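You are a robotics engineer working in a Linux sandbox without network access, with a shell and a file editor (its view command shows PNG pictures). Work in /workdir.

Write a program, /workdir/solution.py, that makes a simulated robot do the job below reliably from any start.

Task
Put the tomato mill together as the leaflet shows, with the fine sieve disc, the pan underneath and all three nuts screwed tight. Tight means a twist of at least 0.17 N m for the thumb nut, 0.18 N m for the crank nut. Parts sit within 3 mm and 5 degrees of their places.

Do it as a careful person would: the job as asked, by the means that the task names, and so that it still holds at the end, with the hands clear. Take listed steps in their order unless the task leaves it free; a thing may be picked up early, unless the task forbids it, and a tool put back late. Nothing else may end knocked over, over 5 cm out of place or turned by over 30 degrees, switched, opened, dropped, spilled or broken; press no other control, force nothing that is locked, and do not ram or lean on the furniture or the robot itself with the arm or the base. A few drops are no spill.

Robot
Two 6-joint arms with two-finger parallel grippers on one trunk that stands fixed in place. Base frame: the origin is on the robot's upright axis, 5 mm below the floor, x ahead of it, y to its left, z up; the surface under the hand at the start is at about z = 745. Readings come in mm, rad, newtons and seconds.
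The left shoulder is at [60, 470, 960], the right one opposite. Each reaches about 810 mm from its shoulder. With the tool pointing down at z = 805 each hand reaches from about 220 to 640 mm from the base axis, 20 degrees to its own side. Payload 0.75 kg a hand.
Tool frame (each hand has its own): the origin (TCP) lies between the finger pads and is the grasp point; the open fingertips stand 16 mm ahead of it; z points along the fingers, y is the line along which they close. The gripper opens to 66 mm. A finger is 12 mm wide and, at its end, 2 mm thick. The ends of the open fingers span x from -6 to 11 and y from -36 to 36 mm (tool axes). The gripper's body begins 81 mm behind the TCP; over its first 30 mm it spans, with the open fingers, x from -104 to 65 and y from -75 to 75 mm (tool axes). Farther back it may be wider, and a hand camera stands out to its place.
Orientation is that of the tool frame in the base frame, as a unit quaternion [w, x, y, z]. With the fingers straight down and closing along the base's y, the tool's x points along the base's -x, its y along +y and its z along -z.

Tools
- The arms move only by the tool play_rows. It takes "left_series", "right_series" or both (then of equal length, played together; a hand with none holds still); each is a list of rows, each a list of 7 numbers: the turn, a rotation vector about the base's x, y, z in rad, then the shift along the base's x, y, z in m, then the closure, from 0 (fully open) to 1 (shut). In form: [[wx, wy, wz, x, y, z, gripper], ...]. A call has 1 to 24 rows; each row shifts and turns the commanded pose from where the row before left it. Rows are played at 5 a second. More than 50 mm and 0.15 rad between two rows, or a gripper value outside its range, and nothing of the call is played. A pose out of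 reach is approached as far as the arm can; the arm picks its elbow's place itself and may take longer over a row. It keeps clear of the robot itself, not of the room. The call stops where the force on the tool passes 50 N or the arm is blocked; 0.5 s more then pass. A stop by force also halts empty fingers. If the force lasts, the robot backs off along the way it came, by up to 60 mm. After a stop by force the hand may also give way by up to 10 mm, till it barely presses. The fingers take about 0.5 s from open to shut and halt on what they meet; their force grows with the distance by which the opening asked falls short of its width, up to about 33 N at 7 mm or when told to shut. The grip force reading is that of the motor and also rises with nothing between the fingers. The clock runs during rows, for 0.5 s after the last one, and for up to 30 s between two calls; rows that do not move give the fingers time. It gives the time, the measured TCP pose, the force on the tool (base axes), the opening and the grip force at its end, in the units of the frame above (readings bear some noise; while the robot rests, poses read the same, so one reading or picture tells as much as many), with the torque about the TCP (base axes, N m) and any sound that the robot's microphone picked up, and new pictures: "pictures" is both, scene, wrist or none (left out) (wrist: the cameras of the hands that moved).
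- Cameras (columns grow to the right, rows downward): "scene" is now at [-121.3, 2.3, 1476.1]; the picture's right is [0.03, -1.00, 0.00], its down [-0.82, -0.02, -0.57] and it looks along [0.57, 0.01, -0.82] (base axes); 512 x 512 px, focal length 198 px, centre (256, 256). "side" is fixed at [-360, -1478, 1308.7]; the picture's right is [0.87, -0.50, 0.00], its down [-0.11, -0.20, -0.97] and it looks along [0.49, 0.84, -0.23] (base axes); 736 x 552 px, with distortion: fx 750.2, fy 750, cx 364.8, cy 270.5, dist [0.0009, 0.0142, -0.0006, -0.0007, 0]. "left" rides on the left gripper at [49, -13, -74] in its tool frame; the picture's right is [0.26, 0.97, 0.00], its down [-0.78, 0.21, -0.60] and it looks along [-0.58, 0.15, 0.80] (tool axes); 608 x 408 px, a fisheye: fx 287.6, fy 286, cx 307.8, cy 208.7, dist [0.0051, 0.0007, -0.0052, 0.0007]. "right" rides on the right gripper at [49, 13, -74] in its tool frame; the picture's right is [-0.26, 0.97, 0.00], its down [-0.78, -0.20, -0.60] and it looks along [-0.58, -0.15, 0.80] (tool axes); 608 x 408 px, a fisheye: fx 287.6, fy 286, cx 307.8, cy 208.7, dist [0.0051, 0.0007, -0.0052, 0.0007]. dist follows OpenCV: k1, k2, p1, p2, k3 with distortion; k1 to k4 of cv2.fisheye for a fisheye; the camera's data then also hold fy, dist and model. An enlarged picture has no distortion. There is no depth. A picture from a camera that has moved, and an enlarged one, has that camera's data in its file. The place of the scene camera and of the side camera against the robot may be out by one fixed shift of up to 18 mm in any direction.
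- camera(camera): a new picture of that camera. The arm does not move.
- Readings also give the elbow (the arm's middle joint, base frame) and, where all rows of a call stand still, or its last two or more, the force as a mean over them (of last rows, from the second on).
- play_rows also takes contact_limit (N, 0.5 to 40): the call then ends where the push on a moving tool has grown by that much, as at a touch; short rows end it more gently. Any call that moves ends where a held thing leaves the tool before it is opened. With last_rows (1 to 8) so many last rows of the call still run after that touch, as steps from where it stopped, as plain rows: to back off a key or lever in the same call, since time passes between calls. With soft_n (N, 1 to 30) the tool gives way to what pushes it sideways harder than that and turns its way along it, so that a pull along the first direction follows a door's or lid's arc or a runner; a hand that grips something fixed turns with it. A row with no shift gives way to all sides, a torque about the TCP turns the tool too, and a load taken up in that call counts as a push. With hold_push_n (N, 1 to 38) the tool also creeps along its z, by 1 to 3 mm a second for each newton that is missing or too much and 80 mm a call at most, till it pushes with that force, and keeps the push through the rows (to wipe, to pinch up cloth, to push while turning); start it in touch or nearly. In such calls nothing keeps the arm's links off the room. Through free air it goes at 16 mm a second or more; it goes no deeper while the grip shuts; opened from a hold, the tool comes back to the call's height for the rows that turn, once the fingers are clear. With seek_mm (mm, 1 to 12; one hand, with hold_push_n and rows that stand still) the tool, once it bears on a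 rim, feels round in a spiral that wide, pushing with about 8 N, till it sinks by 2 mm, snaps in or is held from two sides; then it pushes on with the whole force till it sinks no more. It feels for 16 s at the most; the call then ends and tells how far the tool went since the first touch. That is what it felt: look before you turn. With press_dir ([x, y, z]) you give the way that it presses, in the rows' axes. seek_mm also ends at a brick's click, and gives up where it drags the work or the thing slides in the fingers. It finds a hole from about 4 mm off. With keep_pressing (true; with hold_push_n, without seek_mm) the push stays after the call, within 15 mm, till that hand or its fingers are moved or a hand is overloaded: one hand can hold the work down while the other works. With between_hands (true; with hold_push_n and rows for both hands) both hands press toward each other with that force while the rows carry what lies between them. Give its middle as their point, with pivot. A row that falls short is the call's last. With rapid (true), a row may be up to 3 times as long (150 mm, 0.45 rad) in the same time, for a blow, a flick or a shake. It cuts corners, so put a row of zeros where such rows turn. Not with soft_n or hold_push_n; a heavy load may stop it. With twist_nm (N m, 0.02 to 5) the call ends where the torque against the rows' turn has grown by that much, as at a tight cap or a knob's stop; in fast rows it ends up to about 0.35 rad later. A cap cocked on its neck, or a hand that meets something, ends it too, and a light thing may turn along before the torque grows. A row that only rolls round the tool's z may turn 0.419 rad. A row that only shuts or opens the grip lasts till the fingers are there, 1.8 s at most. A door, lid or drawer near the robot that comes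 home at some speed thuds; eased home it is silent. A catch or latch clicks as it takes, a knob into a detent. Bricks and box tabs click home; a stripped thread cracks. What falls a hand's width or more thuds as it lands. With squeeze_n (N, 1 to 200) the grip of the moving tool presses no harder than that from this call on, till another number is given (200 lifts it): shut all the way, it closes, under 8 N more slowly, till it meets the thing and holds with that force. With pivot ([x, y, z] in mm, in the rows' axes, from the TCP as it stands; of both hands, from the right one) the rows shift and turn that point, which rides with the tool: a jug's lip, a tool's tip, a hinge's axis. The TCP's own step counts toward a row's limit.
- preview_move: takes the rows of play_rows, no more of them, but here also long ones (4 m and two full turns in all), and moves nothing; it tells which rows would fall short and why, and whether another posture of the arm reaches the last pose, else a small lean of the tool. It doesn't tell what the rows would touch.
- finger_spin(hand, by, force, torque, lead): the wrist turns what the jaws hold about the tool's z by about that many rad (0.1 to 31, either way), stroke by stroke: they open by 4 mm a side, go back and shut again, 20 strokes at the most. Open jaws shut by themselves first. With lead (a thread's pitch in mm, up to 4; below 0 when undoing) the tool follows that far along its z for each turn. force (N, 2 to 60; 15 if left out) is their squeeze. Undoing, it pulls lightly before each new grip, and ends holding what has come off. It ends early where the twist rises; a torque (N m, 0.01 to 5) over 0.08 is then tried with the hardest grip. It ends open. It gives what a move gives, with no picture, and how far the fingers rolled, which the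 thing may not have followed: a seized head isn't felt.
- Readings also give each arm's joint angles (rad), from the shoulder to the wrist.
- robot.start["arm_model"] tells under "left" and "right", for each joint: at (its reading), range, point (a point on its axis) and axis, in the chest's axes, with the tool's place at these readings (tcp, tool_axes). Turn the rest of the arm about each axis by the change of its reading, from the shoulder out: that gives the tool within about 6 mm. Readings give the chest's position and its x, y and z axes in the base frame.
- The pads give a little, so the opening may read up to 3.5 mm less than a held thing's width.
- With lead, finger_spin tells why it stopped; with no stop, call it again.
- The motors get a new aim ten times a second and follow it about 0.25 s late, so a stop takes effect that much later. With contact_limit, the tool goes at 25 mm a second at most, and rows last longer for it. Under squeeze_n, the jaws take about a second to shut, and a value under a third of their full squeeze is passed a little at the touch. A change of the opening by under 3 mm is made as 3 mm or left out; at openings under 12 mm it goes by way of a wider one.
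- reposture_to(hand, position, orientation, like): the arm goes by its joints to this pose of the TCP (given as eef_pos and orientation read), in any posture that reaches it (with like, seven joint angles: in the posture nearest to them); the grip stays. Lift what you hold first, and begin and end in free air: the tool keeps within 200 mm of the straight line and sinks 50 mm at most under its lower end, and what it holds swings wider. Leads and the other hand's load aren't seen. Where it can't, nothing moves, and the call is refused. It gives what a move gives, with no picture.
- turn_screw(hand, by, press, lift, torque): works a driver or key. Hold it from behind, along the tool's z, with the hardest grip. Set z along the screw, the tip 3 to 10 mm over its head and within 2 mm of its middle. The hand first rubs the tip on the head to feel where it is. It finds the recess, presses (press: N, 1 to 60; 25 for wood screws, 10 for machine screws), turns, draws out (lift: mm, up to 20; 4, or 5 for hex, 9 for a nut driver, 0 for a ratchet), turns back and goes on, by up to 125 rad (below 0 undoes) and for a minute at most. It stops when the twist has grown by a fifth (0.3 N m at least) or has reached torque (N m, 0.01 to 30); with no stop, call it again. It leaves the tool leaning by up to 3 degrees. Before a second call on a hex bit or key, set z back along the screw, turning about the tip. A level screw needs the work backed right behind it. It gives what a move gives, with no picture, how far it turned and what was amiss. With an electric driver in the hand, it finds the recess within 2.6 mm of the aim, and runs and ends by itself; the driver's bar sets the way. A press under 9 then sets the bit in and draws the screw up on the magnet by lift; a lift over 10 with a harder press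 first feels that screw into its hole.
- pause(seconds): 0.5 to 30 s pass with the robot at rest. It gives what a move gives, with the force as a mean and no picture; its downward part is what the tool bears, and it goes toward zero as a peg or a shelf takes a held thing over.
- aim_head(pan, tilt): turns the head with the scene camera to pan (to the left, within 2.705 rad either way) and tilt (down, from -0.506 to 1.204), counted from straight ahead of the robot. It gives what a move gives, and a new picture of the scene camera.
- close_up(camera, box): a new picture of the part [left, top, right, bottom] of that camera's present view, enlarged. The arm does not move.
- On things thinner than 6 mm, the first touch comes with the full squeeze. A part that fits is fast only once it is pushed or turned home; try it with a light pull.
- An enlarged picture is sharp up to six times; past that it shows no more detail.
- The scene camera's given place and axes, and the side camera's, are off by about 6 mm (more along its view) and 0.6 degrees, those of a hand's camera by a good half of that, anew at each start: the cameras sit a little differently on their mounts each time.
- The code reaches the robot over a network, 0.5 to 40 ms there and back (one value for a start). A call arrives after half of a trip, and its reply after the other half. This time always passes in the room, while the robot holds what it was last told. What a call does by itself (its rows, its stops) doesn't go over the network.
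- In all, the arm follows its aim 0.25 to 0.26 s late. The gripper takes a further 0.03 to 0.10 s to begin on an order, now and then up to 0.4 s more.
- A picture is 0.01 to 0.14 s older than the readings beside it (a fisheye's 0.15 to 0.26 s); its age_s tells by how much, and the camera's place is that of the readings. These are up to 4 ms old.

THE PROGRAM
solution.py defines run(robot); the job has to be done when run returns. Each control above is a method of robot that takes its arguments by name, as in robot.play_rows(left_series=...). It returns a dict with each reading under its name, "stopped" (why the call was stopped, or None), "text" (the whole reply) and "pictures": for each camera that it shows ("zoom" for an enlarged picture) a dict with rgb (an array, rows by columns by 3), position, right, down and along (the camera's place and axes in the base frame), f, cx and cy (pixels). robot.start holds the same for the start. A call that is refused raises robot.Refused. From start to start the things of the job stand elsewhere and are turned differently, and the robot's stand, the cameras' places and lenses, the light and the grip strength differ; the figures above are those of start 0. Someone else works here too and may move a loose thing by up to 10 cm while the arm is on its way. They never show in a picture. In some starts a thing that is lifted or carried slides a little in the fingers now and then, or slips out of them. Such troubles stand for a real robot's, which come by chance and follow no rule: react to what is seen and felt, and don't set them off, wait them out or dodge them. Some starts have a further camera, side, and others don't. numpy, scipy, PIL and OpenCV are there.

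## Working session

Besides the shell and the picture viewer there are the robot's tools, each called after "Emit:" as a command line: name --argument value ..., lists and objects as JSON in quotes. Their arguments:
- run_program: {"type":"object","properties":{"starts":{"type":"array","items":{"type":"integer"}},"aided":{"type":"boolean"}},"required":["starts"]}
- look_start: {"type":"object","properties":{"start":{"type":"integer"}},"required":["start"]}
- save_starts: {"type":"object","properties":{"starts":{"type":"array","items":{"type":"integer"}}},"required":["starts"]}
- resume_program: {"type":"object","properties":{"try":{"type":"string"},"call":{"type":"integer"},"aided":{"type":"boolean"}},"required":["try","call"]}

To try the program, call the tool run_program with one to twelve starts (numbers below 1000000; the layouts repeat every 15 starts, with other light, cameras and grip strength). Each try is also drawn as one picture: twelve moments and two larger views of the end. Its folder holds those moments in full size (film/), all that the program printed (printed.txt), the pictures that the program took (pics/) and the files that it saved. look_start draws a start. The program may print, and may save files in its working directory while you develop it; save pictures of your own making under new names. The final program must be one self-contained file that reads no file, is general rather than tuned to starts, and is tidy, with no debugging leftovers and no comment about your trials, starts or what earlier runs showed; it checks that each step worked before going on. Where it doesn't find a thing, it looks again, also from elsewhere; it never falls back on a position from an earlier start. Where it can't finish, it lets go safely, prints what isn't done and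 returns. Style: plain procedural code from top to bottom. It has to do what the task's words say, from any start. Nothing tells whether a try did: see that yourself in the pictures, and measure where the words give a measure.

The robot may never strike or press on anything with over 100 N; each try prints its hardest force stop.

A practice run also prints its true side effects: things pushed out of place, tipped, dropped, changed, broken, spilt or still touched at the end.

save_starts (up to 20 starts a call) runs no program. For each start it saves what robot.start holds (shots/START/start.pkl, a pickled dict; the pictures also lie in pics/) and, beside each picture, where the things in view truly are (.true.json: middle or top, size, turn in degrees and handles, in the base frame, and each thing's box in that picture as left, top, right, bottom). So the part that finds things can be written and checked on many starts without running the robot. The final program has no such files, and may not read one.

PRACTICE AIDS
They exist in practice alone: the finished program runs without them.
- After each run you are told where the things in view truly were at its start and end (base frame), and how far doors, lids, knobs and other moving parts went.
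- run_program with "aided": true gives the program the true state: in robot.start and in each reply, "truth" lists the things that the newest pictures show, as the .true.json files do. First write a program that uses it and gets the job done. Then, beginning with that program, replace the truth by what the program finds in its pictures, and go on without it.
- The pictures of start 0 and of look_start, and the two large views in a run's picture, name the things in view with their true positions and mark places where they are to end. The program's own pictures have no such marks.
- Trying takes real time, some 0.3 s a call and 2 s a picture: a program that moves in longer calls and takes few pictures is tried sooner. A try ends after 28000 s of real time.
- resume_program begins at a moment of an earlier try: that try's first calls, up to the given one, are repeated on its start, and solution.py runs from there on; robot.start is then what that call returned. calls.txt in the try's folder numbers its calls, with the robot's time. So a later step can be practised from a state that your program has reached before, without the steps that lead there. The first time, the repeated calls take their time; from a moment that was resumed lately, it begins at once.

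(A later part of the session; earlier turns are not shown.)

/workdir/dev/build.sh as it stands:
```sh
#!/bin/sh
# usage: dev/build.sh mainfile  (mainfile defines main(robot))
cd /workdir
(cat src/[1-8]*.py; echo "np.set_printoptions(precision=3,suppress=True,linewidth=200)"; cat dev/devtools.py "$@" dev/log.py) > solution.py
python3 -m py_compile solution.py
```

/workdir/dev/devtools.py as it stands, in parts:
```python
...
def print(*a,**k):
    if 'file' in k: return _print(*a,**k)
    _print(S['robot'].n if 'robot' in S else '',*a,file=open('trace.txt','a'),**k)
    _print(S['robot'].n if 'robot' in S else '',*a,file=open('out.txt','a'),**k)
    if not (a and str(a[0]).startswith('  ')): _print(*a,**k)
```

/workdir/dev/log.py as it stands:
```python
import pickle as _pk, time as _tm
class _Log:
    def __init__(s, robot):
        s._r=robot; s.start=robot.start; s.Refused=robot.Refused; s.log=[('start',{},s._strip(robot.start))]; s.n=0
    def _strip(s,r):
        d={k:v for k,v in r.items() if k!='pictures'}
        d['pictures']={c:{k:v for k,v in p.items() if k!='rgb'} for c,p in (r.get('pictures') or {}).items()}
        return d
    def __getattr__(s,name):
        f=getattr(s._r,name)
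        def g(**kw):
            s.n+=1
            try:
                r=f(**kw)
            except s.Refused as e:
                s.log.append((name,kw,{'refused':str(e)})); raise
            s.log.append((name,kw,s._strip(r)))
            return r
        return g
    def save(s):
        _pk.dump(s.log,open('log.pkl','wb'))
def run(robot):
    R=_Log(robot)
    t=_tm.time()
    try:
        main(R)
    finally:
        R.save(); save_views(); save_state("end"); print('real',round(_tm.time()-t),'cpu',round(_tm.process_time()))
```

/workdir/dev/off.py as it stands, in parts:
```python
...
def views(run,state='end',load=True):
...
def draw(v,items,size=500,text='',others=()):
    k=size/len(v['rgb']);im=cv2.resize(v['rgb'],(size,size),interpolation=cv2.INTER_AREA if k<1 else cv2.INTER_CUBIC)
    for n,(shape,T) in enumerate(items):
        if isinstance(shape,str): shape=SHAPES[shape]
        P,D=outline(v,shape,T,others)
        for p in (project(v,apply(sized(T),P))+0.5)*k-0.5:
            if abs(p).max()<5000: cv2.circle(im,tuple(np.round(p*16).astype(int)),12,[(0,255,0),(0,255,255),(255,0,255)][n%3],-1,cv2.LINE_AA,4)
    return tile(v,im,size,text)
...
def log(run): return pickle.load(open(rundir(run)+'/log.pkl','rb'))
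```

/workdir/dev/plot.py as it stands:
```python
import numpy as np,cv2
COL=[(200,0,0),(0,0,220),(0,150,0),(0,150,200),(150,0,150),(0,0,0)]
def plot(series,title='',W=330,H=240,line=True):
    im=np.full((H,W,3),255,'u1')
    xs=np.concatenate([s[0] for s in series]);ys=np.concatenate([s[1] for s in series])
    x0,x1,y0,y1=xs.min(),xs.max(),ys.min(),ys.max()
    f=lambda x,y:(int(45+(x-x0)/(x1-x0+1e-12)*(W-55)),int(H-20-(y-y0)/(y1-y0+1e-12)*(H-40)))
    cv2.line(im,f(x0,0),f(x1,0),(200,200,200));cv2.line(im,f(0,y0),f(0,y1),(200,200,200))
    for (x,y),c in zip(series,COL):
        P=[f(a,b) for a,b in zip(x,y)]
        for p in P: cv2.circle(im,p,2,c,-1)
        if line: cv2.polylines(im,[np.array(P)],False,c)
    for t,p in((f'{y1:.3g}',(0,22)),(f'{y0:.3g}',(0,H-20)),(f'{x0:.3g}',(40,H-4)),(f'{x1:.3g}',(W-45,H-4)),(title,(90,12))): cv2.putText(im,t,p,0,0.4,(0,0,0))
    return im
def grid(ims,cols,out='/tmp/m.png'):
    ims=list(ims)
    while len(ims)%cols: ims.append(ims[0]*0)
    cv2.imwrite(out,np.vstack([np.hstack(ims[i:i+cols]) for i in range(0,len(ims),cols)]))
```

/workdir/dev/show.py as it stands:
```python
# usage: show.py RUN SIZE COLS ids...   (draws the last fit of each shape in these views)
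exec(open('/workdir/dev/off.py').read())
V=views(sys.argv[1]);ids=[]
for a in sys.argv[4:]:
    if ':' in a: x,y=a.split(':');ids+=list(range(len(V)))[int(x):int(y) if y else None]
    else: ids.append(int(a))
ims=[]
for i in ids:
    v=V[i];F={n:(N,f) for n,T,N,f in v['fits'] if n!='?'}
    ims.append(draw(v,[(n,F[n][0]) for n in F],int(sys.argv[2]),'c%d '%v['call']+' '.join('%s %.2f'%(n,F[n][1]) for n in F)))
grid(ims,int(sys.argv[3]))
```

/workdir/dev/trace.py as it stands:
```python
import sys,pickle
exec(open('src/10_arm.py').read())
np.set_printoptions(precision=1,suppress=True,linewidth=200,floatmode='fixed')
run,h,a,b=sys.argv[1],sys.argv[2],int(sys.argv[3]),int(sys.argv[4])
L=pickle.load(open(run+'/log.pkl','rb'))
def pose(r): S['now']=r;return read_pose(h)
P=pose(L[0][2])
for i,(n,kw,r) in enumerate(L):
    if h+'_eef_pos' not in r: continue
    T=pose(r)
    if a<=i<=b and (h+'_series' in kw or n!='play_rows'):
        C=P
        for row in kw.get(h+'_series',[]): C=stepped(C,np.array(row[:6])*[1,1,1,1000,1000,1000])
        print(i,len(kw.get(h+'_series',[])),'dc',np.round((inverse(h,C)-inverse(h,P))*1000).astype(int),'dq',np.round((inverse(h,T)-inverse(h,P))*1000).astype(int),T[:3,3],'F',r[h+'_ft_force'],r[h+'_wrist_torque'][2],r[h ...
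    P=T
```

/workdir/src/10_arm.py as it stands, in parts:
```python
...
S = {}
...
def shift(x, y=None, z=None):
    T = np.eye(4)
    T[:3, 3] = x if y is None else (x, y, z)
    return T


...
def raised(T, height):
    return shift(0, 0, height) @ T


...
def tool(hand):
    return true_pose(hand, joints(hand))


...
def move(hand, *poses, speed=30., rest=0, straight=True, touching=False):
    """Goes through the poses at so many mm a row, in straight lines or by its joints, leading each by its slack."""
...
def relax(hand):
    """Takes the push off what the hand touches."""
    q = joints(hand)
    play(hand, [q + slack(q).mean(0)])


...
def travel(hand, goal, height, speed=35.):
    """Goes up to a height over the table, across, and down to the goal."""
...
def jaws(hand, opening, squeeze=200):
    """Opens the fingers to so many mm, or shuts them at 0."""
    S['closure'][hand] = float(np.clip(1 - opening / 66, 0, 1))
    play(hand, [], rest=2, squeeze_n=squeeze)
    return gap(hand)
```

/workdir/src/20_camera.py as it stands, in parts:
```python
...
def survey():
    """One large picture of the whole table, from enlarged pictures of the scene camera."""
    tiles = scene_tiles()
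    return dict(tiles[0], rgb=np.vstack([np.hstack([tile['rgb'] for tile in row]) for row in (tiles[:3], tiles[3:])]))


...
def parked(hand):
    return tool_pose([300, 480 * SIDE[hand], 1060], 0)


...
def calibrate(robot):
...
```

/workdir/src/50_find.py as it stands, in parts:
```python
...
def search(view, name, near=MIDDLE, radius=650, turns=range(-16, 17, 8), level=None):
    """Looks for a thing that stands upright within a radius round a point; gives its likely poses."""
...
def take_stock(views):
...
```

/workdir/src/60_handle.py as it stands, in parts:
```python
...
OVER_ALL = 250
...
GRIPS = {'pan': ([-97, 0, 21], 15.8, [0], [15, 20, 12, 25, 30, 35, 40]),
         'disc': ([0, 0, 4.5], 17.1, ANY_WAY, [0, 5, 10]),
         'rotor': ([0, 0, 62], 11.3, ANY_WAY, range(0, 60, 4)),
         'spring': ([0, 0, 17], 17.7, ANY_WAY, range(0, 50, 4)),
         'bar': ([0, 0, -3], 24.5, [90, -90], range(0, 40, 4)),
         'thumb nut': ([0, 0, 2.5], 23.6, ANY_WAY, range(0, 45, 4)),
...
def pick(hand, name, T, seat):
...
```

View /workdir/start0/pics/000_scene.png

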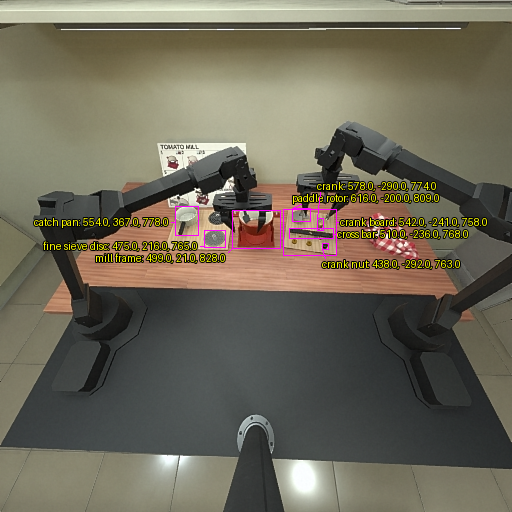

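```bash
cd /workdir && cat runs/022_start3/out.txt | cut -c1-170
```

```text
51 calib 147 [ 0.085 -0.008] 734.2776499769166
58   mill scene 0.79 [520.2 36.6 734.9 yaw 0.2 tilt -0.0 0.0] 66.0 66.0
66   mill left 0.81 [323.9 56.1 734.9 yaw 4.4 tilt 0.0 0.0] 4.8 66.0
68   mill left 0.8 [307.5 39.2 734.9 yaw 1.2 tilt -0.0 0.0] 4.8 66.0
70   mill left 0.8 [299.2 34.7 734.9 yaw -1.4 tilt 0.0 0.0] 4.8 66.0
77   mill scene 0.85 [299.4 35.5 734.9 yaw -1.2 tilt -0.0 0.0] 25.8 66.0
78   mill scene 0.84 [299.4 35.5 734.9 yaw -1.2 tilt -0.0 0.0] 25.8 66.0
88   mill right 0.59 [271.5 64.9 734.9 yaw -74.2 tilt -0.0 0.0] 25.8 25.8
90   mill right 0.79 [292.0 36.5 734.9 yaw -92.0 tilt -0.0 0.0] 25.8 24.5
92   mill right 0.32 [274.6 -8.2 734.9 yaw -78.7 tilt 0.0 -0.0] 25.8 24.1
94   mill right 0.5 [275.3 -22.9 734.9 yaw -84.2 tilt -0.0 -0.0] 25.8 25.2
96   mill right 0.51 [288.8 -43.3 734.9 yaw -94.4 tilt -0.0 -0.0] 25.8 23.8
102   mill scene 0.71 [288.1 -43.1 734.9 yaw -93.4 tilt -0.0 -0.0] 25.8 43.9
107   see pan 0.87 0.89 [598.7 382.7 745.9 yaw -0.1 tilt 0.0 -0.0]
109   see pan 0.72 [598.7 382.7 745.5 yaw -0.1 tilt -0.1 -0.1] [-0.215  0.493  1.9    0.096  0.502 -0.346]
121   held pan 0.5 [0.3 0.3 0.3 yaw 0.5 tilt 0.0 -0.5] 16.7
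126   held pan 0.55 [-0.0 0.0 -0.4 yaw 0.1 tilt -0.1 0.3] 16.7
128   held pan 0.65 [-0.1 0.1 -0.3 yaw -0.0 tilt 0.2 -0.2] 16.7
129   frame ['left'] 0.89 [288.3 -43.9 734.9 yaw -93.4 tilt -0.0 -0.0]
134   lowered 0.3 [-0.4  2. ] 2
139   frame ['left'] 0.63 [288.4 -43.9 734.6 yaw -93.5 tilt 0.0 -0.1]
140   FITTED pan 0.84 [1.8 0.8 9.6 yaw -0.0 tilt 0.2 -0.5]
146   see disc 0.83 0.92 [474.0 244.0 746.1 yaw 0.1 tilt -0.0 -0.0]
148   see disc 0.86 [474.1 243.9 745.8 yaw 0.1 tilt -0.0 -0.0] [-0.491  0.697  1.542 -0.025  0.911 -0.003]
161   held disc 0.82 [0.6 0.2 -0.6 yaw 0.0 tilt -0.2 0.3] 15.3
166   held disc 0.86 [0.1 -0.1 -0.0 yaw 0.0 tilt -0.2 -0.1] 15.3
167   frame ['left'] 0.76 [289.1 -43.8 734.6 yaw -93.5 tilt 0.0 -0.1]
175   lowered 0.3 [0.3 0.1] 2
180   frame ['left'] 0.49 [287.9 -42.8 734.9 yaw -93.2 tilt -0.0 -0.1]
181   FITTED disc 0.91 [0.5 0.7 76.4 yaw 57.7 tilt -0.1 -0.1]
187   watch 0.71 [-0.8 0.7 -0.2 yaw -0.3 tilt 0.1 -0.1] [-0.555 -0.049  2.302 -1.503  0.82   2.037]
192   see rotor 0.7 0.81 [567.8 -177.1 749.1 yaw 0.6 tilt 0.1 0.1]
194   see rotor 0.76 [567.8 -177.2 748.9 yaw 0.6 tilt 0.1 0.2] [ 0.529  1.011  0.702 -0.014  1.413 -0.023]
202   held rotor 0.77 [0.0 0.0 -0.5 yaw 0.1 tilt -0.1 -0.3] 10.5
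208   held rotor 0.63 [0.1 0.0 0.0 yaw 0.1 tilt 0.4 0.2] 10.5
210   frame ('left', 'right') 0.72 [288.0 -42.9 734.8 yaw -93.3 tilt -0.0 -0.1]
225   lowered -0.1 [-0.5 -0.3] 2
231   frame ('left', 'right') 0.72 [288.0 -42.9 734.8 yaw -93.4 tilt -0.0 -0.1]
233   FITTED rotor 0.76 [0.7 0.9 79.7 yaw 125.1 tilt -0.4 -0.1]
239   see spring 0.82 0.81 [593.8 -310.9 745.7 yaw -0.0 tilt 0.0 0.0]
241   see spring 0.82 [593.9 -310.9 745.7 yaw -0.0 tilt 0.0 -0.0] [ 0.292  0.926  1.038 -0.012  1.16  -0.074]
251   held spring 0.86 [-0.0 -0.3 -0.1 yaw 0.0 tilt -0.1 0.2] 16.0
257   held spring 0.73 [0.2 -0.2 -0.5 yaw 0.0 tilt 0.1 0.1] 16.0
259   frame ('left', 'right') 0.73 [288.0 -43.1 734.7 yaw -93.4 tilt -0.0 -0.1]
286   lowered -1.4 [-0.9 -1.1] 2
292   frame ('left', 'right') 0.74 [288.0 -43.0 734.8 yaw -93.4 tilt -0.0 -0.1]
294   FITTED spring 0.7 [-0.1 1.1 113.2 yaw 135.3 tilt -1.7 0.3]
300   see bar 0.89 0.96 [467.7 -231.6 754.6 yaw 0.6 tilt -0.0 0.1]
302   see bar 0.98 [467.7 -231.5 754.5 yaw 0.6 tilt -0.0 0.2] [ 0.536  0.681  1.57  -0.015  0.874 -1.062]
311   held bar 0.98 [-0.1 0.3 -0.3 yaw 0.0 tilt 0.3 0.0] 24.5
317   held bar 0.88 [0.1 0.1 0.0 yaw 0.0 tilt -1.0 0.1] 24.5
319   frame ('left', 'right') 0.74 [287.9 -42.8 734.9 yaw -93.2 tilt -0.0 -0.2]
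337   lowered 0.0 [ 0.4 -0.2] 2
343   frame ('left', 'right') 0.62 [287.8 -42.9 734.8 yaw -92.9 tilt -0.0 -0.2]
345   FITTED bar 0.88 [-0.2 0.1 146.9 yaw -0.1 tilt -0.5 0.2]
351   see thumb nut 0.76 0.74 [404.4 -160.1 745.7 yaw -0.0 tilt -0.0 -0.0]
353   see thumb nut 0.76 [404.4 -160.1 745.7 yaw -0.4 tilt -0.0 -0.0] [ 0.74   0.665  1.616 -0.012  0.842  0.032]
365   held thumb nut 0.78 [0.2 -0.9 -0.3 yaw -0.0 tilt 0.4 -0.6] 22.1
371   held thumb nut 0.78 [0.3 0.1 -0.4 yaw -0.0 tilt -0.1 0.3] 22.1
373   frame ('left', 'right') 0.77 [287.9 -43.1 734.7 yaw -93.2 tilt -0.0 -0.2]
375   tip 0.82 [-0.4 -87.9 165.7 yaw -0.0 tilt 0.0 0.0]
378   held thumb nut 0.87 [0.0 -0.1 -0.2 yaw 0.0 tilt -0.2 -0.1] 22.1
386   lowered -1.8 [0.4 0.6] 2
394   nut 0.82 [-0.1 -88.2 160.4 yaw 126.0 tilt 0.1 -0.0]
397   nut 0.89 [-1.0 -87.8 160.7 yaw 126.0 tilt 0.1 -0.0]
406   nut 0.83 [1.8 -88.9 159.6 yaw 93.2 tilt -0.1 0.0]
409   nut 0.86 [0.6 -88.5 159.9 yaw 93.2 tilt -0.1 0.0]
422   nut 0.74 [1.9 -88.9 158.7 yaw 93.2 tilt -0.1 0.0]
425   nut 0.79 [0.9 -88.7 159.0 yaw 93.2 tilt -0.1 0.0]
440   nut 0.69 [2.3 -89.9 157.9 yaw 93.2 tilt -0.1 0.0]
443   nut 0.8 [1.2 -88.7 158.2 yaw 93.2 tilt -0.1 0.0]
453   nut 0.87 [3.6 -89.2 157.0 yaw 93.2 tilt -0.1 0.0]
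456   nut 0.82 [2.0 -88.8 157.5 yaw 93.2 tilt -0.1 0.0]
471   nut 0.78 [4.3 -89.7 156.2 yaw 93.2 tilt -0.1 0.0]
474   nut 0.85 [3.5 -89.3 156.5 yaw 93.2 tilt -0.1 0.0]
486   nut 0.84 [5.5 -90.0 155.3 yaw 93.2 tilt -0.1 0.0]
489   nut 0.88 [4.5 -89.5 155.6 yaw 93.2 tilt -0.1 0.0]
525   nut 0.81 [5.7 -90.4 154.7 yaw 93.2 tilt -0.1 0.0]
528   nut 0.87 [4.5 -90.0 155.0 yaw 93.2 tilt -0.1 0.0]
552   tight [0.34, -0.09, 0.37] 0.0740538417913863
558   frame ('left', 'right') 0.73 [285.6 -45.2 734.6 yaw -91.5 tilt -0.0 -0.2]
560   FITTED thumb nut 0.91 [-0.1 -87.7 155.0 yaw 92.3 tilt 0.0 -0.0]
567   see thumb nut 0.75 0.81 [405.1 -227.4 745.7 yaw 0.1 tilt -0.0 -0.0]
569   see thumb nut 0.81 [405.0 -227.4 745.7 yaw -0.1 tilt -0.0 -0.0] [ 0.619  0.566  1.816 -0.012  0.741  0.079]
582   held thumb nut 0.81 [-0.6 1.1 -0.4 yaw 0.0 tilt -0.3 1.0] 22.8
588   held thumb nut 0.82 [0.3 0.2 -1.5 yaw 0.0 tilt 0.4 0.3] 22.8
590   frame ('left', 'right') 0.77 [285.7 -45.5 734.6 yaw -91.4 tilt -0.0 -0.2]
592   tip 0.75 [0.0 88.2 165.7 yaw -0.0 tilt 0.0 -0.0]
595   held thumb nut 0.9 [0.0 0.2 -0.0 yaw 0.0 tilt -0.2 -0.9] 22.8
604   lowered -1.8 [-0.2 -0.1] 2
612   nut 0.91 [-0.1 88.1 160.0 yaw 113.2 tilt 0.4 -0.4]
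615   nut 0.96 [0.1 88.4 160.0 yaw 113.2 tilt 0.4 -0.4]
626   nut 0.9 [0.4 88.2 159.3 yaw 91.4 tilt -0.2 0.0]
629   nut 0.91 [0.1 87.9 159.5 yaw 91.4 tilt -0.2 0.0]
637   nut 0.92 [0.3 88.1 158.5 yaw 91.4 tilt -0.2 0.0]
640   nut 0.86 [-0.1 87.6 158.7 yaw 91.4 tilt -0.2 0.0]
655   nut 0.92 [1.9 88.4 157.6 yaw 91.4 tilt -0.2 0.0]
658   nut 0.9 [1.3 88.2 157.7 yaw 91.4 tilt -0.2 0.0]
668   nut 0.92 [2.6 88.4 156.7 yaw 91.4 tilt -0.2 0.0]
671   nut 0.94 [2.0 88.3 156.8 yaw 91.4 tilt -0.2 0.0]
686   nut 0.79 [5.4 88.0 155.6 yaw 91.4 tilt -0.2 0.0]
689   nut 0.92 [3.8 88.1 156.2 yaw 91.4 tilt -0.2 0.0]
698   nut 0.87 [7.1 88.8 155.1 yaw 91.4 tilt -0.2 0.0]
701   nut 0.92 [6.8 88.5 155.3 yaw 91.4 tilt -0.2 0.0]
716 TROUBLE the right arm stopped: stopped in row 1 (right hand): the held thing left the tool; the commanded pose is now the measured one 716 [373.0 -49.1 910.0 yaw 153.
725 real 1063 cpu 60
```

```bash
cd /workdir && cat runs/022_start5/out.txt | cut -c1-150 | grep -v " nut 0"
```

```text
51 calib 147 [ 0.007 -0.017] 737.1641702533512
58   mill scene 0.77 [524.2 -73.4 738.2 yaw -8.2 tilt -0.0 -0.0] 65.9 65.9
68   mill left 0.79 [321.8 -36.1 738.2 yaw -9.6 tilt -0.0 0.0] 4.5 65.9
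70   mill left 0.84 [305.8 -40.2 738.2 yaw -8.2 tilt -0.0 0.0] 4.5 65.9
77   mill scene 0.77 [306.1 -40.1 738.2 yaw -8.1 tilt -0.0 0.0] 25.3 65.9
78   mill scene 0.79 [306.2 -40.1 738.2 yaw -8.1 tilt -0.0 0.0] 25.3 65.9
87   mill right 0.63 [281.5 -17.6 738.2 yaw -78.4 tilt 0.0 -0.0] 25.3 25.9
89   mill right 0.73 [290.1 -35.1 738.2 yaw -90.5 tilt 0.0 -0.0] 25.3 25.3
91   mill right 0.68 [289.9 -36.6 738.2 yaw -90.3 tilt 0.0 -0.0] 25.3 23.7
93   mill right 0.45 [290.6 -35.6 738.2 yaw -91.0 tilt -0.0 -0.0] 25.3 23.7
95   mill right 0.48 [271.3 -34.5 738.2 yaw -92.4 tilt 0.0 -0.0] 25.3 23.4
101   mill scene 0.68 [271.2 -34.5 738.2 yaw -92.2 tilt -0.0 -0.0] 25.3 45.4
106   see pan 0.82 0.84 [643.4 270.4 749.5 yaw -8.3 tilt 0.0 -0.0]
108   see pan 0.71 [643.4 270.5 749.1 yaw -8.3 tilt -0.0 -0.1] [-0.356  0.634  1.607  0.022  0.63  -0.28 ]
114   held pan 0.6 [0.4 0.1 0.1 yaw 0.1 tilt 0.1 -1.0] 17.3
119   held pan 0.59 [-0.1 -0.1 0.1 yaw -0.0 tilt -0.2 0.2] 17.3
121   held pan 0.67 [-0.2 -0.0 0.1 yaw -0.1 tilt 0.1 -0.3] 17.3
122   frame ['left'] 0.8 [271.3 -34.9 738.1 yaw -92.6 tilt 0.0 0.0]
128   lowered 0.8 [-0.6  1.1] 3
133   frame ['left'] 0.63 [271.7 -34.5 738.1 yaw -92.3 tilt 0.0 -0.0]
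134   FITTED pan 0.83 [2.2 -0.6 9.8 yaw 0.2 tilt 0.2 -0.1]
140   see disc 0.84 0.75 [495.2 138.4 749.6 yaw -2.5 tilt 0.0 -0.0]
142   see disc 0.84 [495.4 138.4 749.1 yaw -6.0 tilt 0.0 -0.0] [-0.621  0.895  1.13  -0.077  1.097  0.184]
152   held disc 0.87 [0.1 -0.1 -0.4 yaw 0.0 tilt -0.3 0.2] 16.6
157   held disc 0.86 [-0.1 0.3 -0.1 yaw -0.0 tilt -0.1 -0.1] 16.6
158   frame ['left'] 0.83 [271.3 -34.0 737.9 yaw -92.3 tilt 0.0 -0.0]
164   lowered -0.1 [-0.8  0.4] 2
169   frame ['left'] 0.56 [271.4 -33.7 737.8 yaw -92.5 tilt 0.0 -0.0]
170   FITTED disc 0.92 [0.5 0.7 78.7 yaw 65.6 tilt -0.1 -0.3]
176   watch 0.77 [-0.6 0.6 -0.3 yaw 0.2 tilt 0.2 -0.2] [-0.528 -0.144  2.399 -1.56   0.806  2.089]
181   see rotor 0.71 0.82 [565.9 -282.5 752.6 yaw -10.8 tilt -0.0 0.1]
183   see rotor 0.84 [565.8 -282.5 752.4 yaw -10.8 tilt -0.0 0.2] [ 0.334  0.854  0.983  0.057  1.391 -0.016]
192   held rotor 0.82 [0.4 -0.5 -0.6 yaw 2.6 tilt 0.8 -0.4] 10.9
198   held rotor 0.67 [-1.2 -1.3 -1.8 yaw -4.2 tilt 1.3 1.5] 10.9
200   frame ('left', 'right') 0.65 [271.2 -34.7 737.6 yaw -92.3 tilt -0.0 -0.0]
218   lowered 0.4 [-0.7 -1.1] 2
224   frame ('left', 'right') 0.67 [271.2 -34.5 737.6 yaw -92.3 tilt -0.0 -0.0]
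226   FITTED rotor 0.73 [0.2 1.1 82.7 yaw 124.7 tilt -0.2 0.1]
232   see spring 0.83 0.87 [562.4 -424.2 749.3 yaw 0.3 tilt -0.0 0.0]
234   see spring 0.82 [562.3 -424.3 749.3 yaw 0.4 tilt 0.0 0.0] [0.077 0.801 1.272 0.061 1.156 0.051]
241   held spring 0.84 [-0.0 -0.3 -0.2 yaw 0.0 tilt -0.5 0.0] 17.3
247   held spring 0.74 [0.1 -0.2 -0.2 yaw 0.0 tilt 0.2 0.1] 17.3
249   frame ('left', 'right') 0.67 [271.4 -34.7 737.5 yaw -92.3 tilt -0.0 -0.0]
286   lowered 1.0 [-0.4 -1.3] 2
292   frame ('left', 'right') 0.67 [271.4 -34.6 737.5 yaw -92.3 tilt -0.0 -0.0]
294   FITTED spring 0.71 [-1.5 2.5 118.4 yaw 156.1 tilt 0.1 -0.2]
300   see bar 0.9 0.99 [450.9 -319.5 758.6 yaw -10.6 tilt 0.0 0.1]
302   see bar 0.97 [451.0 -319.3 758.6 yaw -10.6 tilt 0.0 0.2] [ 0.347  0.589  1.736  0.06   0.904 -1.06 ]
311   held bar 0.98 [-0.9 0.3 -0.2 yaw -0.3 tilt 0.0 0.1] 25.3
317   held bar 0.44 [-0.1 -0.3 -1.7 yaw -0.1 tilt 1.2 -0.6] 25.3
319   frame ('left', 'right') 0.72 [271.2 -34.1 737.6 yaw -92.4 tilt -0.0 -0.1]
339   rub at 3.0
350   lowered 2.6 [-0.2 -0.9] 14
356   frame ('left', 'right') 0.57 [271.4 -33.9 737.7 yaw -92.5 tilt -0.0 -0.1]
358   FITTED bar 0.9 [-0.6 1.1 152.2 yaw 0.2 tilt -0.8 0.0]
384   frame ('left', 'right') 0.65 [271.6 -34.5 737.5 yaw -92.5 tilt -0.0 -0.0]
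386   tip 0.56 [0.2 -90.9 172.2 yaw 0.0 tilt 0.0 0.0]
399   lowered -1.5 [-0.2  0.4] 2
548   tight [-0.1, 0.19, 0.38] 0.08230777309756987
554   frame ('left', 'right') 0.27 [270.9 -35.7 737.6 yaw -92.0 tilt 0.1 -0.0]
580   frame ('left', 'right') 0.36 [270.6 -35.9 737.6 yaw -91.6 tilt 0.1 -0.0]
582   tip 0.23 [0.4 92.0 171.1 yaw 0.0 tilt -0.0 -0.0]
592   rub at 5.1
603   lowered 5.1 [-2.2  4.4] 14
611 TROUBLE the thumb nut is not on its thread 611 [363.6 -43.5 927.3 yaw -17.7 tilt -0.2 -0.0]
620 real 924 cpu 50
```

```bash
cd /workdir && cat runs/022_start5/out.txt | cut -c1-150 | sed -n '/^358/,$p'; python3 dev/trace.py runs/022_start3 right 700 718; python3 - <<'P'
exec(open('/workdir/dev/off.py').read())
V=views('22_5',load=False)
print([(v['id'],v['call']) for v in V if v['call']>300 and (v['call']<400 or v['call']>545)])
print(S['scale'])
P
```

```text
358   FITTED bar 0.9 [-0.6 1.1 152.2 yaw 0.2 tilt -0.8 0.0]
364   see thumb nut 0.76 0.71 [387.8 -301.9 749.3 yaw 0.0 tilt -0.0 0.0]
366   see thumb nut 0.77 [387.7 -301.9 749.3 yaw -0.1 tilt -0.0 0.0] [0.447 0.481 1.966 0.066 0.778 0.073]
376   held thumb nut 0.75 [-0.1 -0.5 -0.3 yaw -0.0 tilt 0.1 -0.4] 23.7
382   held thumb nut 0.77 [1.4 -0.3 -2.3 yaw 0.0 tilt 0.7 0.8] 23.7
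384   frame ('left', 'right') 0.65 [271.6 -34.5 737.5 yaw -92.5 tilt -0.0 -0.0]
386   tip 0.56 [0.2 -90.9 172.2 yaw 0.0 tilt 0.0 0.0]
389   held thumb nut 0.9 [0.3 -0.0 -0.1 yaw 0.0 tilt -0.6 0.1] 23.7
399   lowered -1.5 [-0.2  0.4] 2
407   nut 0.85 [-0.0 -91.1 167.2 yaw 147.0 tilt 0.5 -0.0]
410   nut 0.86 [-0.3 -91.0 167.2 yaw 147.0 tilt 0.5 -0.0]
425   nut 0.78 [-1.5 -91.6 166.1 yaw 92.5 tilt -0.0 0.0]
428   nut 0.93 [-2.2 -91.9 166.3 yaw 92.5 tilt -0.0 0.0]
437   nut 0.9 [0.4 -92.8 165.3 yaw 92.5 tilt -0.0 0.0]
440   nut 0.9 [-0.4 -92.7 165.4 yaw 92.5 tilt -0.0 0.0]
455   nut 0.89 [2.2 -93.2 164.5 yaw 92.5 tilt -0.0 0.0]
458   nut 0.95 [1.7 -93.1 164.6 yaw 92.5 tilt -0.0 0.0]
473   nut 0.84 [2.9 -93.3 163.5 yaw 92.5 tilt -0.0 0.0]
476   nut 0.78 [2.0 -92.9 163.7 yaw 92.5 tilt -0.0 -0.0]
487   nut 0.87 [4.0 -94.4 162.6 yaw 92.5 tilt -0.0 0.0]
490   nut 0.86 [2.7 -94.1 162.8 yaw 92.5 tilt -0.0 -0.0]
505   nut 0.78 [4.6 -95.0 161.7 yaw 92.5 tilt -0.0 0.0]
508   nut 0.78 [3.8 -95.5 161.8 yaw 92.5 tilt -0.0 0.0]
523   nut 0.86 [4.6 -95.7 160.9 yaw 92.5 tilt -0.0 0.0]
526   nut 0.87 [3.9 -95.5 161.0 yaw 92.5 tilt -0.0 0.0]
548   tight [-0.1, 0.19, 0.38] 0.08230777309756987
554   frame ('left', 'right') 0.27 [270.9 -35.7 737.6 yaw -92.0 tilt 0.1 -0.0]
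556   FITTED thumb nut 0.89 [3.7 -95.7 160.0 yaw 93.4 tilt -0.0 0.1]
562   see thumb nut 0.79 0.72 [400.5 -233.9 749.3 yaw 0.1 tilt -0.0 -0.0]
564   see thumb nut 0.75 [400.4 -233.8 749.3 yaw 0.1 tilt -0.0 -0.0] [0.576 0.58  1.764 0.064 0.879 0.027]
572   held thumb nut 0.74 [-0.2 -0.4 -0.5 yaw -0.0 tilt 0.1 -0.3] 23.0
578   held thumb nut 0.81 [0.7 0.2 -1.7 yaw 0.0 tilt 0.8 1.0] 23.0
580   frame ('left', 'right') 0.36 [270.6 -35.9 737.6 yaw -91.6 tilt 0.1 -0.0]
582   tip 0.23 [0.4 92.0 171.1 yaw 0.0 tilt -0.0 -0.0]
585   held thumb nut 0.95 [0.2 -0.2 -0.3 yaw -0.0 tilt -0.6 -0.5] 23.0
592   rub at 5.1
603   lowered 5.1 [-2.2  4.4] 14
611   nut 0.21 [9.4 100.2 171.3 yaw 116.2 tilt 1.0 -0.9]
611 TROUBLE the thumb nut is not on its thread 611 [363.6 -43.5 927.3 yaw -17.7 tilt -0.2 -0.0]
620 real 924 cpu 50
702 1 dc [ -2   0   9   4 -11  -2] dq [ 0 -2  7  0 -8 -2] [373.3 -52.5 910.5] F [3.0, 4.2, 1.8] -0.03 42.2 
703 1 dc [-1  0  5  2 -4  0] dq [ -1  -1   5   7 -10  -7] [373.0 -51.6 909.2] F [4.0, 6.0, 2.6] -0.02 42.2 
704 1 dc [ 0  0  2 -4  4  6] dq [ 0  2  2 -1  2  5] [372.4 -52.4 907.9] F [-1.1, -1.2, -0.4] 0.01 42.2 
705 1 dc [-1  0 -2 -2  3  2] dq [-3  0  0  1  5 -3] [372.8 -53.8 908.0] F [-3.8, -5.6, -1.5] 0.0 42.2 
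706 1 dc [ 2  0 -2 -3 -2  3] dq [ 0 -1  1 -3 -1  1] [373.1 -54.1 908.0] F [-5.4, -6.8, -1.8] -0.03 42.2 
707 1 dc [ 1  0 -2 -1 -3  2] dq [ 0  0 -7 -1  2  0] [373.9 -53.1 909.9] F [-6.1, -7.5, -2.3] 0.01 42.2 
708 1 dc [ 1  0  4  0 -3  2] dq [ 1 -1  1 -4 -2  5] [374.5 -53.2 910.0] F [4.5, 5.2, 2.9] 0.01 42.2 
709 2 dc [0 0 0 0 0 0] dq [ 1  1  1  0 -6  3] [374.4 -52.3 908.9] F [0.5, 0.1, -0.3] 0.0 23.1 
710 1 dc [0 3 2 0 0 0] dq [0 0 0 0 0 0] [374.4 -52.3 908.9] F [1.9, 4.6, 3.7] -0.02 23.1 
711 19 dc [   4   -1    2  -11   -2 5593] dq [   8    3   -5   -1   -2 5252] [372.3 -48.7 909.1] F [-0.1, 2.4, 0.3] 0.11 10.9 stopped in row 18 (right hand): the held thing left the tool; the commanded pose is now the measured one
712 2 dc [0 0 0 0 0 0] dq [ 0 -1  1  0 -2  5] [372.4 -48.5 909.1] F [2.2, 3.2, 0.1] -0.04 10.9 
713 1 dc [ 0  0  0  0  0 10] dq [0 0 0 0 0 2] [372.3 -48.5 909.1] F [-4.7, -6.2, -2.3] 0.03 10.9 
714 1 dc [ 0  0  0  0  0 10] dq [ 0  2 -4  0  4  8] [372.4 -48.4 909.2] F [-6.8, -9.2, -2.6] 0.01 10.5 
715 1 dc [ 0  0  0  0  0 10] dq [ 1 -1  2 -2 -3 10] [372.4 -48.4 909.2] F [-4.0, -5.2, -2.6] 0.12 10.2 
716 1 dc [ 0  0  0  0  0 10] dq [ 1  1 -3  1  0 17] [372.0 -47.2 909.7] F [-0.7, 0.9, 0.4] 0.04 0.0 stopped in row 1 (right hand): the held thing left the tool; the commanded pose is now the measured one
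717 2 dc [0 0 0 0 0 0] dq [ 0  0  0 -2  0 -1] [372.2 -47.4 909.7] F [1.9, 2.9, 1.2] -0.04 40.1 
718 5 dc [   0  -45 -196    0  229   -4] dq [   0  -23 -202    5  227   -3] [371.6 -46.5 982.1] F [-1.4, -0.6, -5.5] 0.01 40.1 
[(82, 302), (83, 311), (84, 316), (85, 317), (86, 318), (87, 319), (88, 355), (89, 356), (90, 357), (91, 358), (92, 364), (93, 366), (94, 376), (95, 381), (96, 382), (97, 383), (98, 384), (99, 385), (100, 386), (101, 388), (102, 389), (135, 553), (136, 554), (137, 555), (138, 556), (139, 562), (140, 564), (141, 572), (142, 577), (143, 578), (144, 579), (145, 580), (146, 581), (147, 582), (148, 584), (149, 585), (150, 610), (151, 611), (152, 615), (153, 616), (154, 617), (155, 618), (156, 619), (157, 620)]
1.0439633636793169
```

```bash
cd /workdir && python3 - <<'P'
exec(open('/workdir/dev/off.py').read())
V=views('22_3',load=False)
print([(v['id'],v['call']) for v in V if v['call']>680])
P
python3 dev/show.py 22_3 400 4 169:177; ls runs/022_start3 | grep -v "^v_"; ls runs/022_start3/film
```

```text
[(171, 685), (172, 686), (173, 688), (174, 689), (175, 697), (176, 698), (177, 700), (178, 701), (179, 720), (180, 721), (181, 722), (182, 723), (183, 724), (184, 725)]
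calls.txt
film
film.png
log.pkl
out.txt
pics
printed.txt
solution.py
state_0.pkl
state_1.pkl
state_2.pkl
state_3.pkl
state_4.pkl
state_5.pkl
state_6.pkl
state_calib.pkl
state_end.pkl
state_set5.pkl
state_set6.pkl
trace.txt
views.pkl
00_0s.png
01_19s.png
02_57s.png
03_111s.png
04_145s.png
05_208s.png
06_257s.png
07_352s.png
08_434s.png
09_535s.png
10_738s.png
11_805s.png
```

View /tmp/m.png

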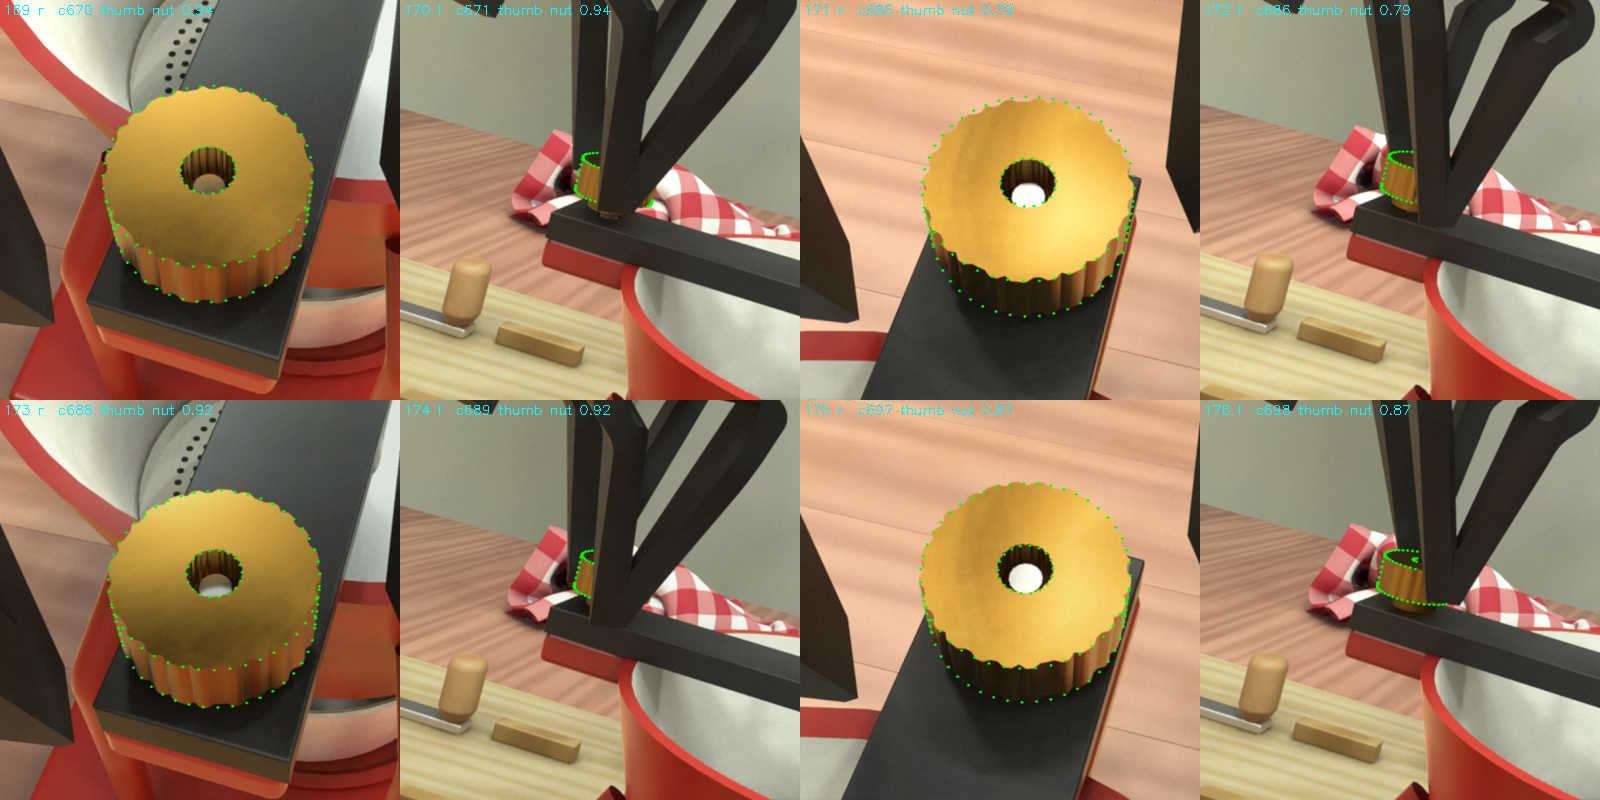

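```bash
cd /workdir && for r in 0 2; do grep -n "pan\|frame" runs/022_start$r/out.txt | head -8 | cut -c1-150; done; python3 - <<'P'
exec(open('/workdir/dev/off.py').read())
ims=[]
for r in ('22_0','22_2','22_3'):
    V=views(r)
    W=[v for v in V if any(f[0]=='pan' for f in v['fits'])][1:5]
    for v in W:
        F=[f for f in v['fits'] if f[0]=='pan'][-1]
        ims.append(draw(v,[('pan',F[2])],400,r+' c%d'%v['call']))
    L=log(r);c=W[1]['call']
    print(r,[(L[i][2].get('left_finger_gap'),L[i][2].get('left_gripper_force'),L[i][2].get('left_wrist_torque')) for i in range(c-3,c+6) if 'left_finger_gap' in L[i][2]][:7])
grid(ims,4)
P
```

```text
12:102   see pan 0.83 0.77 [594.9 367.8 755.7 yaw 0.4 tilt 0.0 -0.1]
13:104   see pan 0.69 [594.9 367.8 755.7 yaw 0.4 tilt 0.0 -0.1] [-0.278  0.479  1.875  0.182  0.584 -0.419]
14:110   held pan 0.28 [-0.0 -0.2 -0.2 yaw -0.2 tilt -0.9 -0.3] 16.5
15:115   held pan 0.32 [0.1 -0.3 -0.4 yaw -0.1 tilt -0.4 -0.3] 16.5
16:117   held pan 0.24 [-0.0 -0.2 -0.2 yaw -0.9 tilt -0.7 -0.5] 16.5
17:118   frame ['left'] 0.27 [280.2 -35.5 744.6 yaw -95.7 tilt 0.0 -0.0]
19:129   frame ['left'] 0.21 [278.8 -34.2 744.4 yaw -96.9 tilt 0.0 -0.1]
20:130   FITTED pan 0.16 [10.3 -4.9 8.6 yaw 1.5 tilt -2.4 -0.4]
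9:95   see pan 0.81 0.81 [582.7 430.9 746.0 yaw 3.7 tilt -0.0 -0.0]
10:97   see pan 0.79 [583.0 430.9 745.6 yaw 3.7 tilt -0.2 -0.1] [-0.118  0.442  1.998  0.096  0.447 -0.245]
11:104   held pan 0.24 [0.3 -0.2 -0.1 yaw -0.0 tilt -0.4 -1.4] 16.6
12:109   held pan 0.32 [0.6 -0.2 -0.1 yaw -0.2 tilt 1.0 -1.0] 16.6
13:111   held pan 0.43 [0.0 -0.4 -0.2 yaw -0.3 tilt -0.1 -0.6] 16.6
14:112   frame ['left'] 0.21 [276.2 -33.4 735.2 yaw -91.7 tilt -0.0 0.0]
17:131   frame ['left'] 0.17 [276.1 -32.7 735.3 yaw -91.6 tilt 0.0 0.0]
18:132   FITTED pan 0.34 [0.6 -3.2 3.9 yaw -0.3 tilt -0.7 0.7]
22_0 [(16.8, 9.7, [-0.21, -0.11, 0.02]), (16.5, 30.9, [-0.19, -0.04, -0.01]), (16.5, 30.1, [-0.05, -0.19, -0.1]), (16.5, 30.6, [-0.02, -0.17, -0.04]), (16.5, 30.4, [0.22, -0.02, -0.09]), (16.5, 31.3, [0.08, 0.22, -0.13]), (16.5, 30.6, [0.07, 0.2, -0.12])]
22_2 [(16.6, 10.4, [-0.12, -0.06, 0.02]), (16.6, 29.9, [-0.11, -0.02, 0.04]), (16.6, 30.2, [-0.02, -0.22, -0.05]), (16.6, 30.1, [0.01, -0.18, -0.01]), (16.6, 30.5, [0.07, -0.32, 0.04]), (16.6, 29.7, [-0.03, 0.23, -0.15]), (16.6, 30.3, [0.0, 0.26, -0.17])]
22_3 [(17.0, 9.3, [-0.13, -0.01, 0.03]), (16.7, 29.2, [-0.18, 0.03, 0.02]), (16.7, 28.3, [-0.09, -0.15, -0.04]), (16.7, 29.0, [-0.02, -0.15, -0.04]), (16.7, 29.2, [0.29, 0.07, -0.1]), (16.7, 29.1, [0.3, 0.19, -0.17]), (16.7, 28.9, [0.25, 0.16, -0.1])]
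```

View /tmp/m.png

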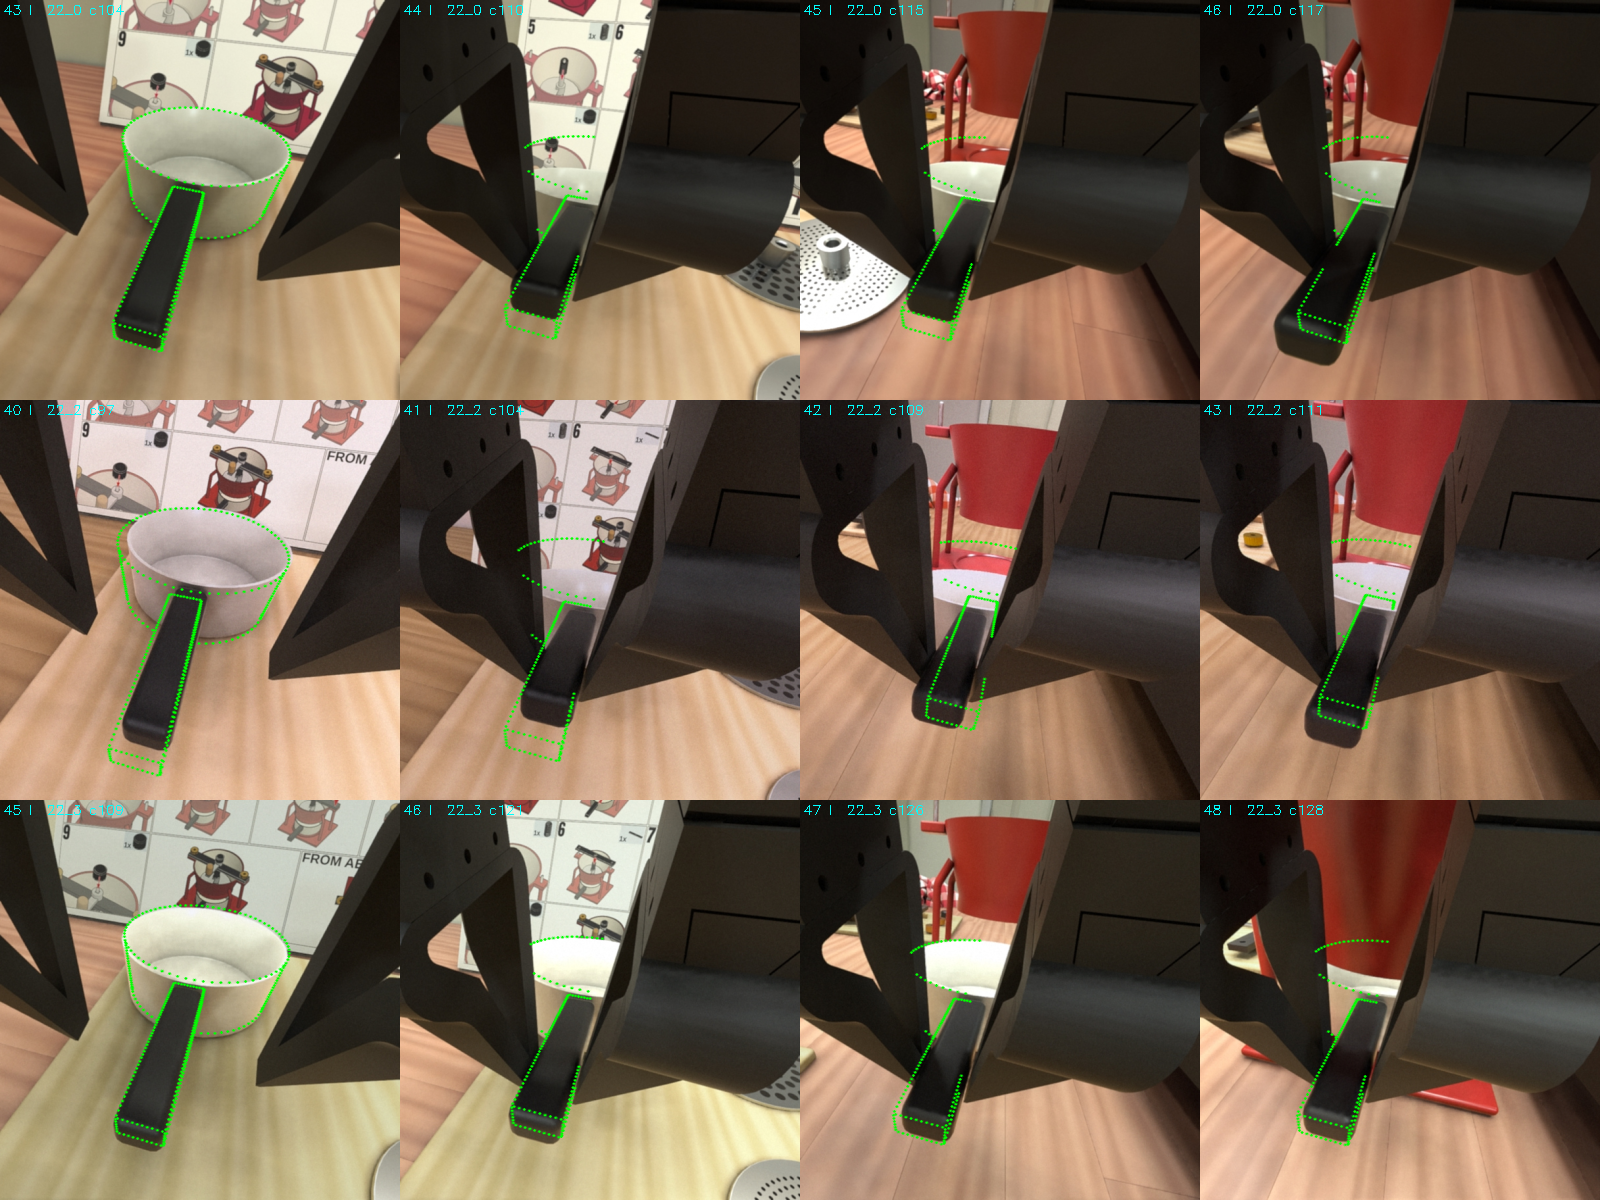

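```bash
cd /workdir && cat > dev/e10.py <<'P'
def tp():
    for t in S['robot'].camera(camera='scene').get('truth',[]):
        if 'catch pan' in t['name']: return t.get('tilt'),t['foot_top_z']
def main(robot):
    views=calibrate(robot);take_stock(views)
    T=S['loose']['pan'][0];hand='left'
    for x,z,lean in ((-97,21,15),(-97,12,15),(-80,21,15),(-80,12,15),(-68,12,15),(-97,21,15),(-80,26,15)):
        GRIPS['pan']=([x,0,z],15.8,[0],[lean])
        try:
            pick(hand,'pan',T,T)
            a=tp();P=tool(hand)
            move(hand,raised(P,50),speed=20,rest=2);b=tp()
            move(hand,shift(-60,0,50)@P,shift(0,0,50)@P,speed=35,rest=2);c=tp()
            print(x,z,lean,a,b,c,S['now']['left_gripper_force'])
            move(hand,raised(P,-30),speed=6)
        except Trouble as e: print(x,z,e)
        relax(hand);jaws(hand,40);S['held'].pop(hand,None)
        move(hand,raised(tool(hand),60))
        travel(hand,parked(hand),OVER_ALL)
        T=search(survey(),'pan',T[:3,3],100)[0]
P
dev/build.sh dev/e10.py
```

```text
(no output)
```

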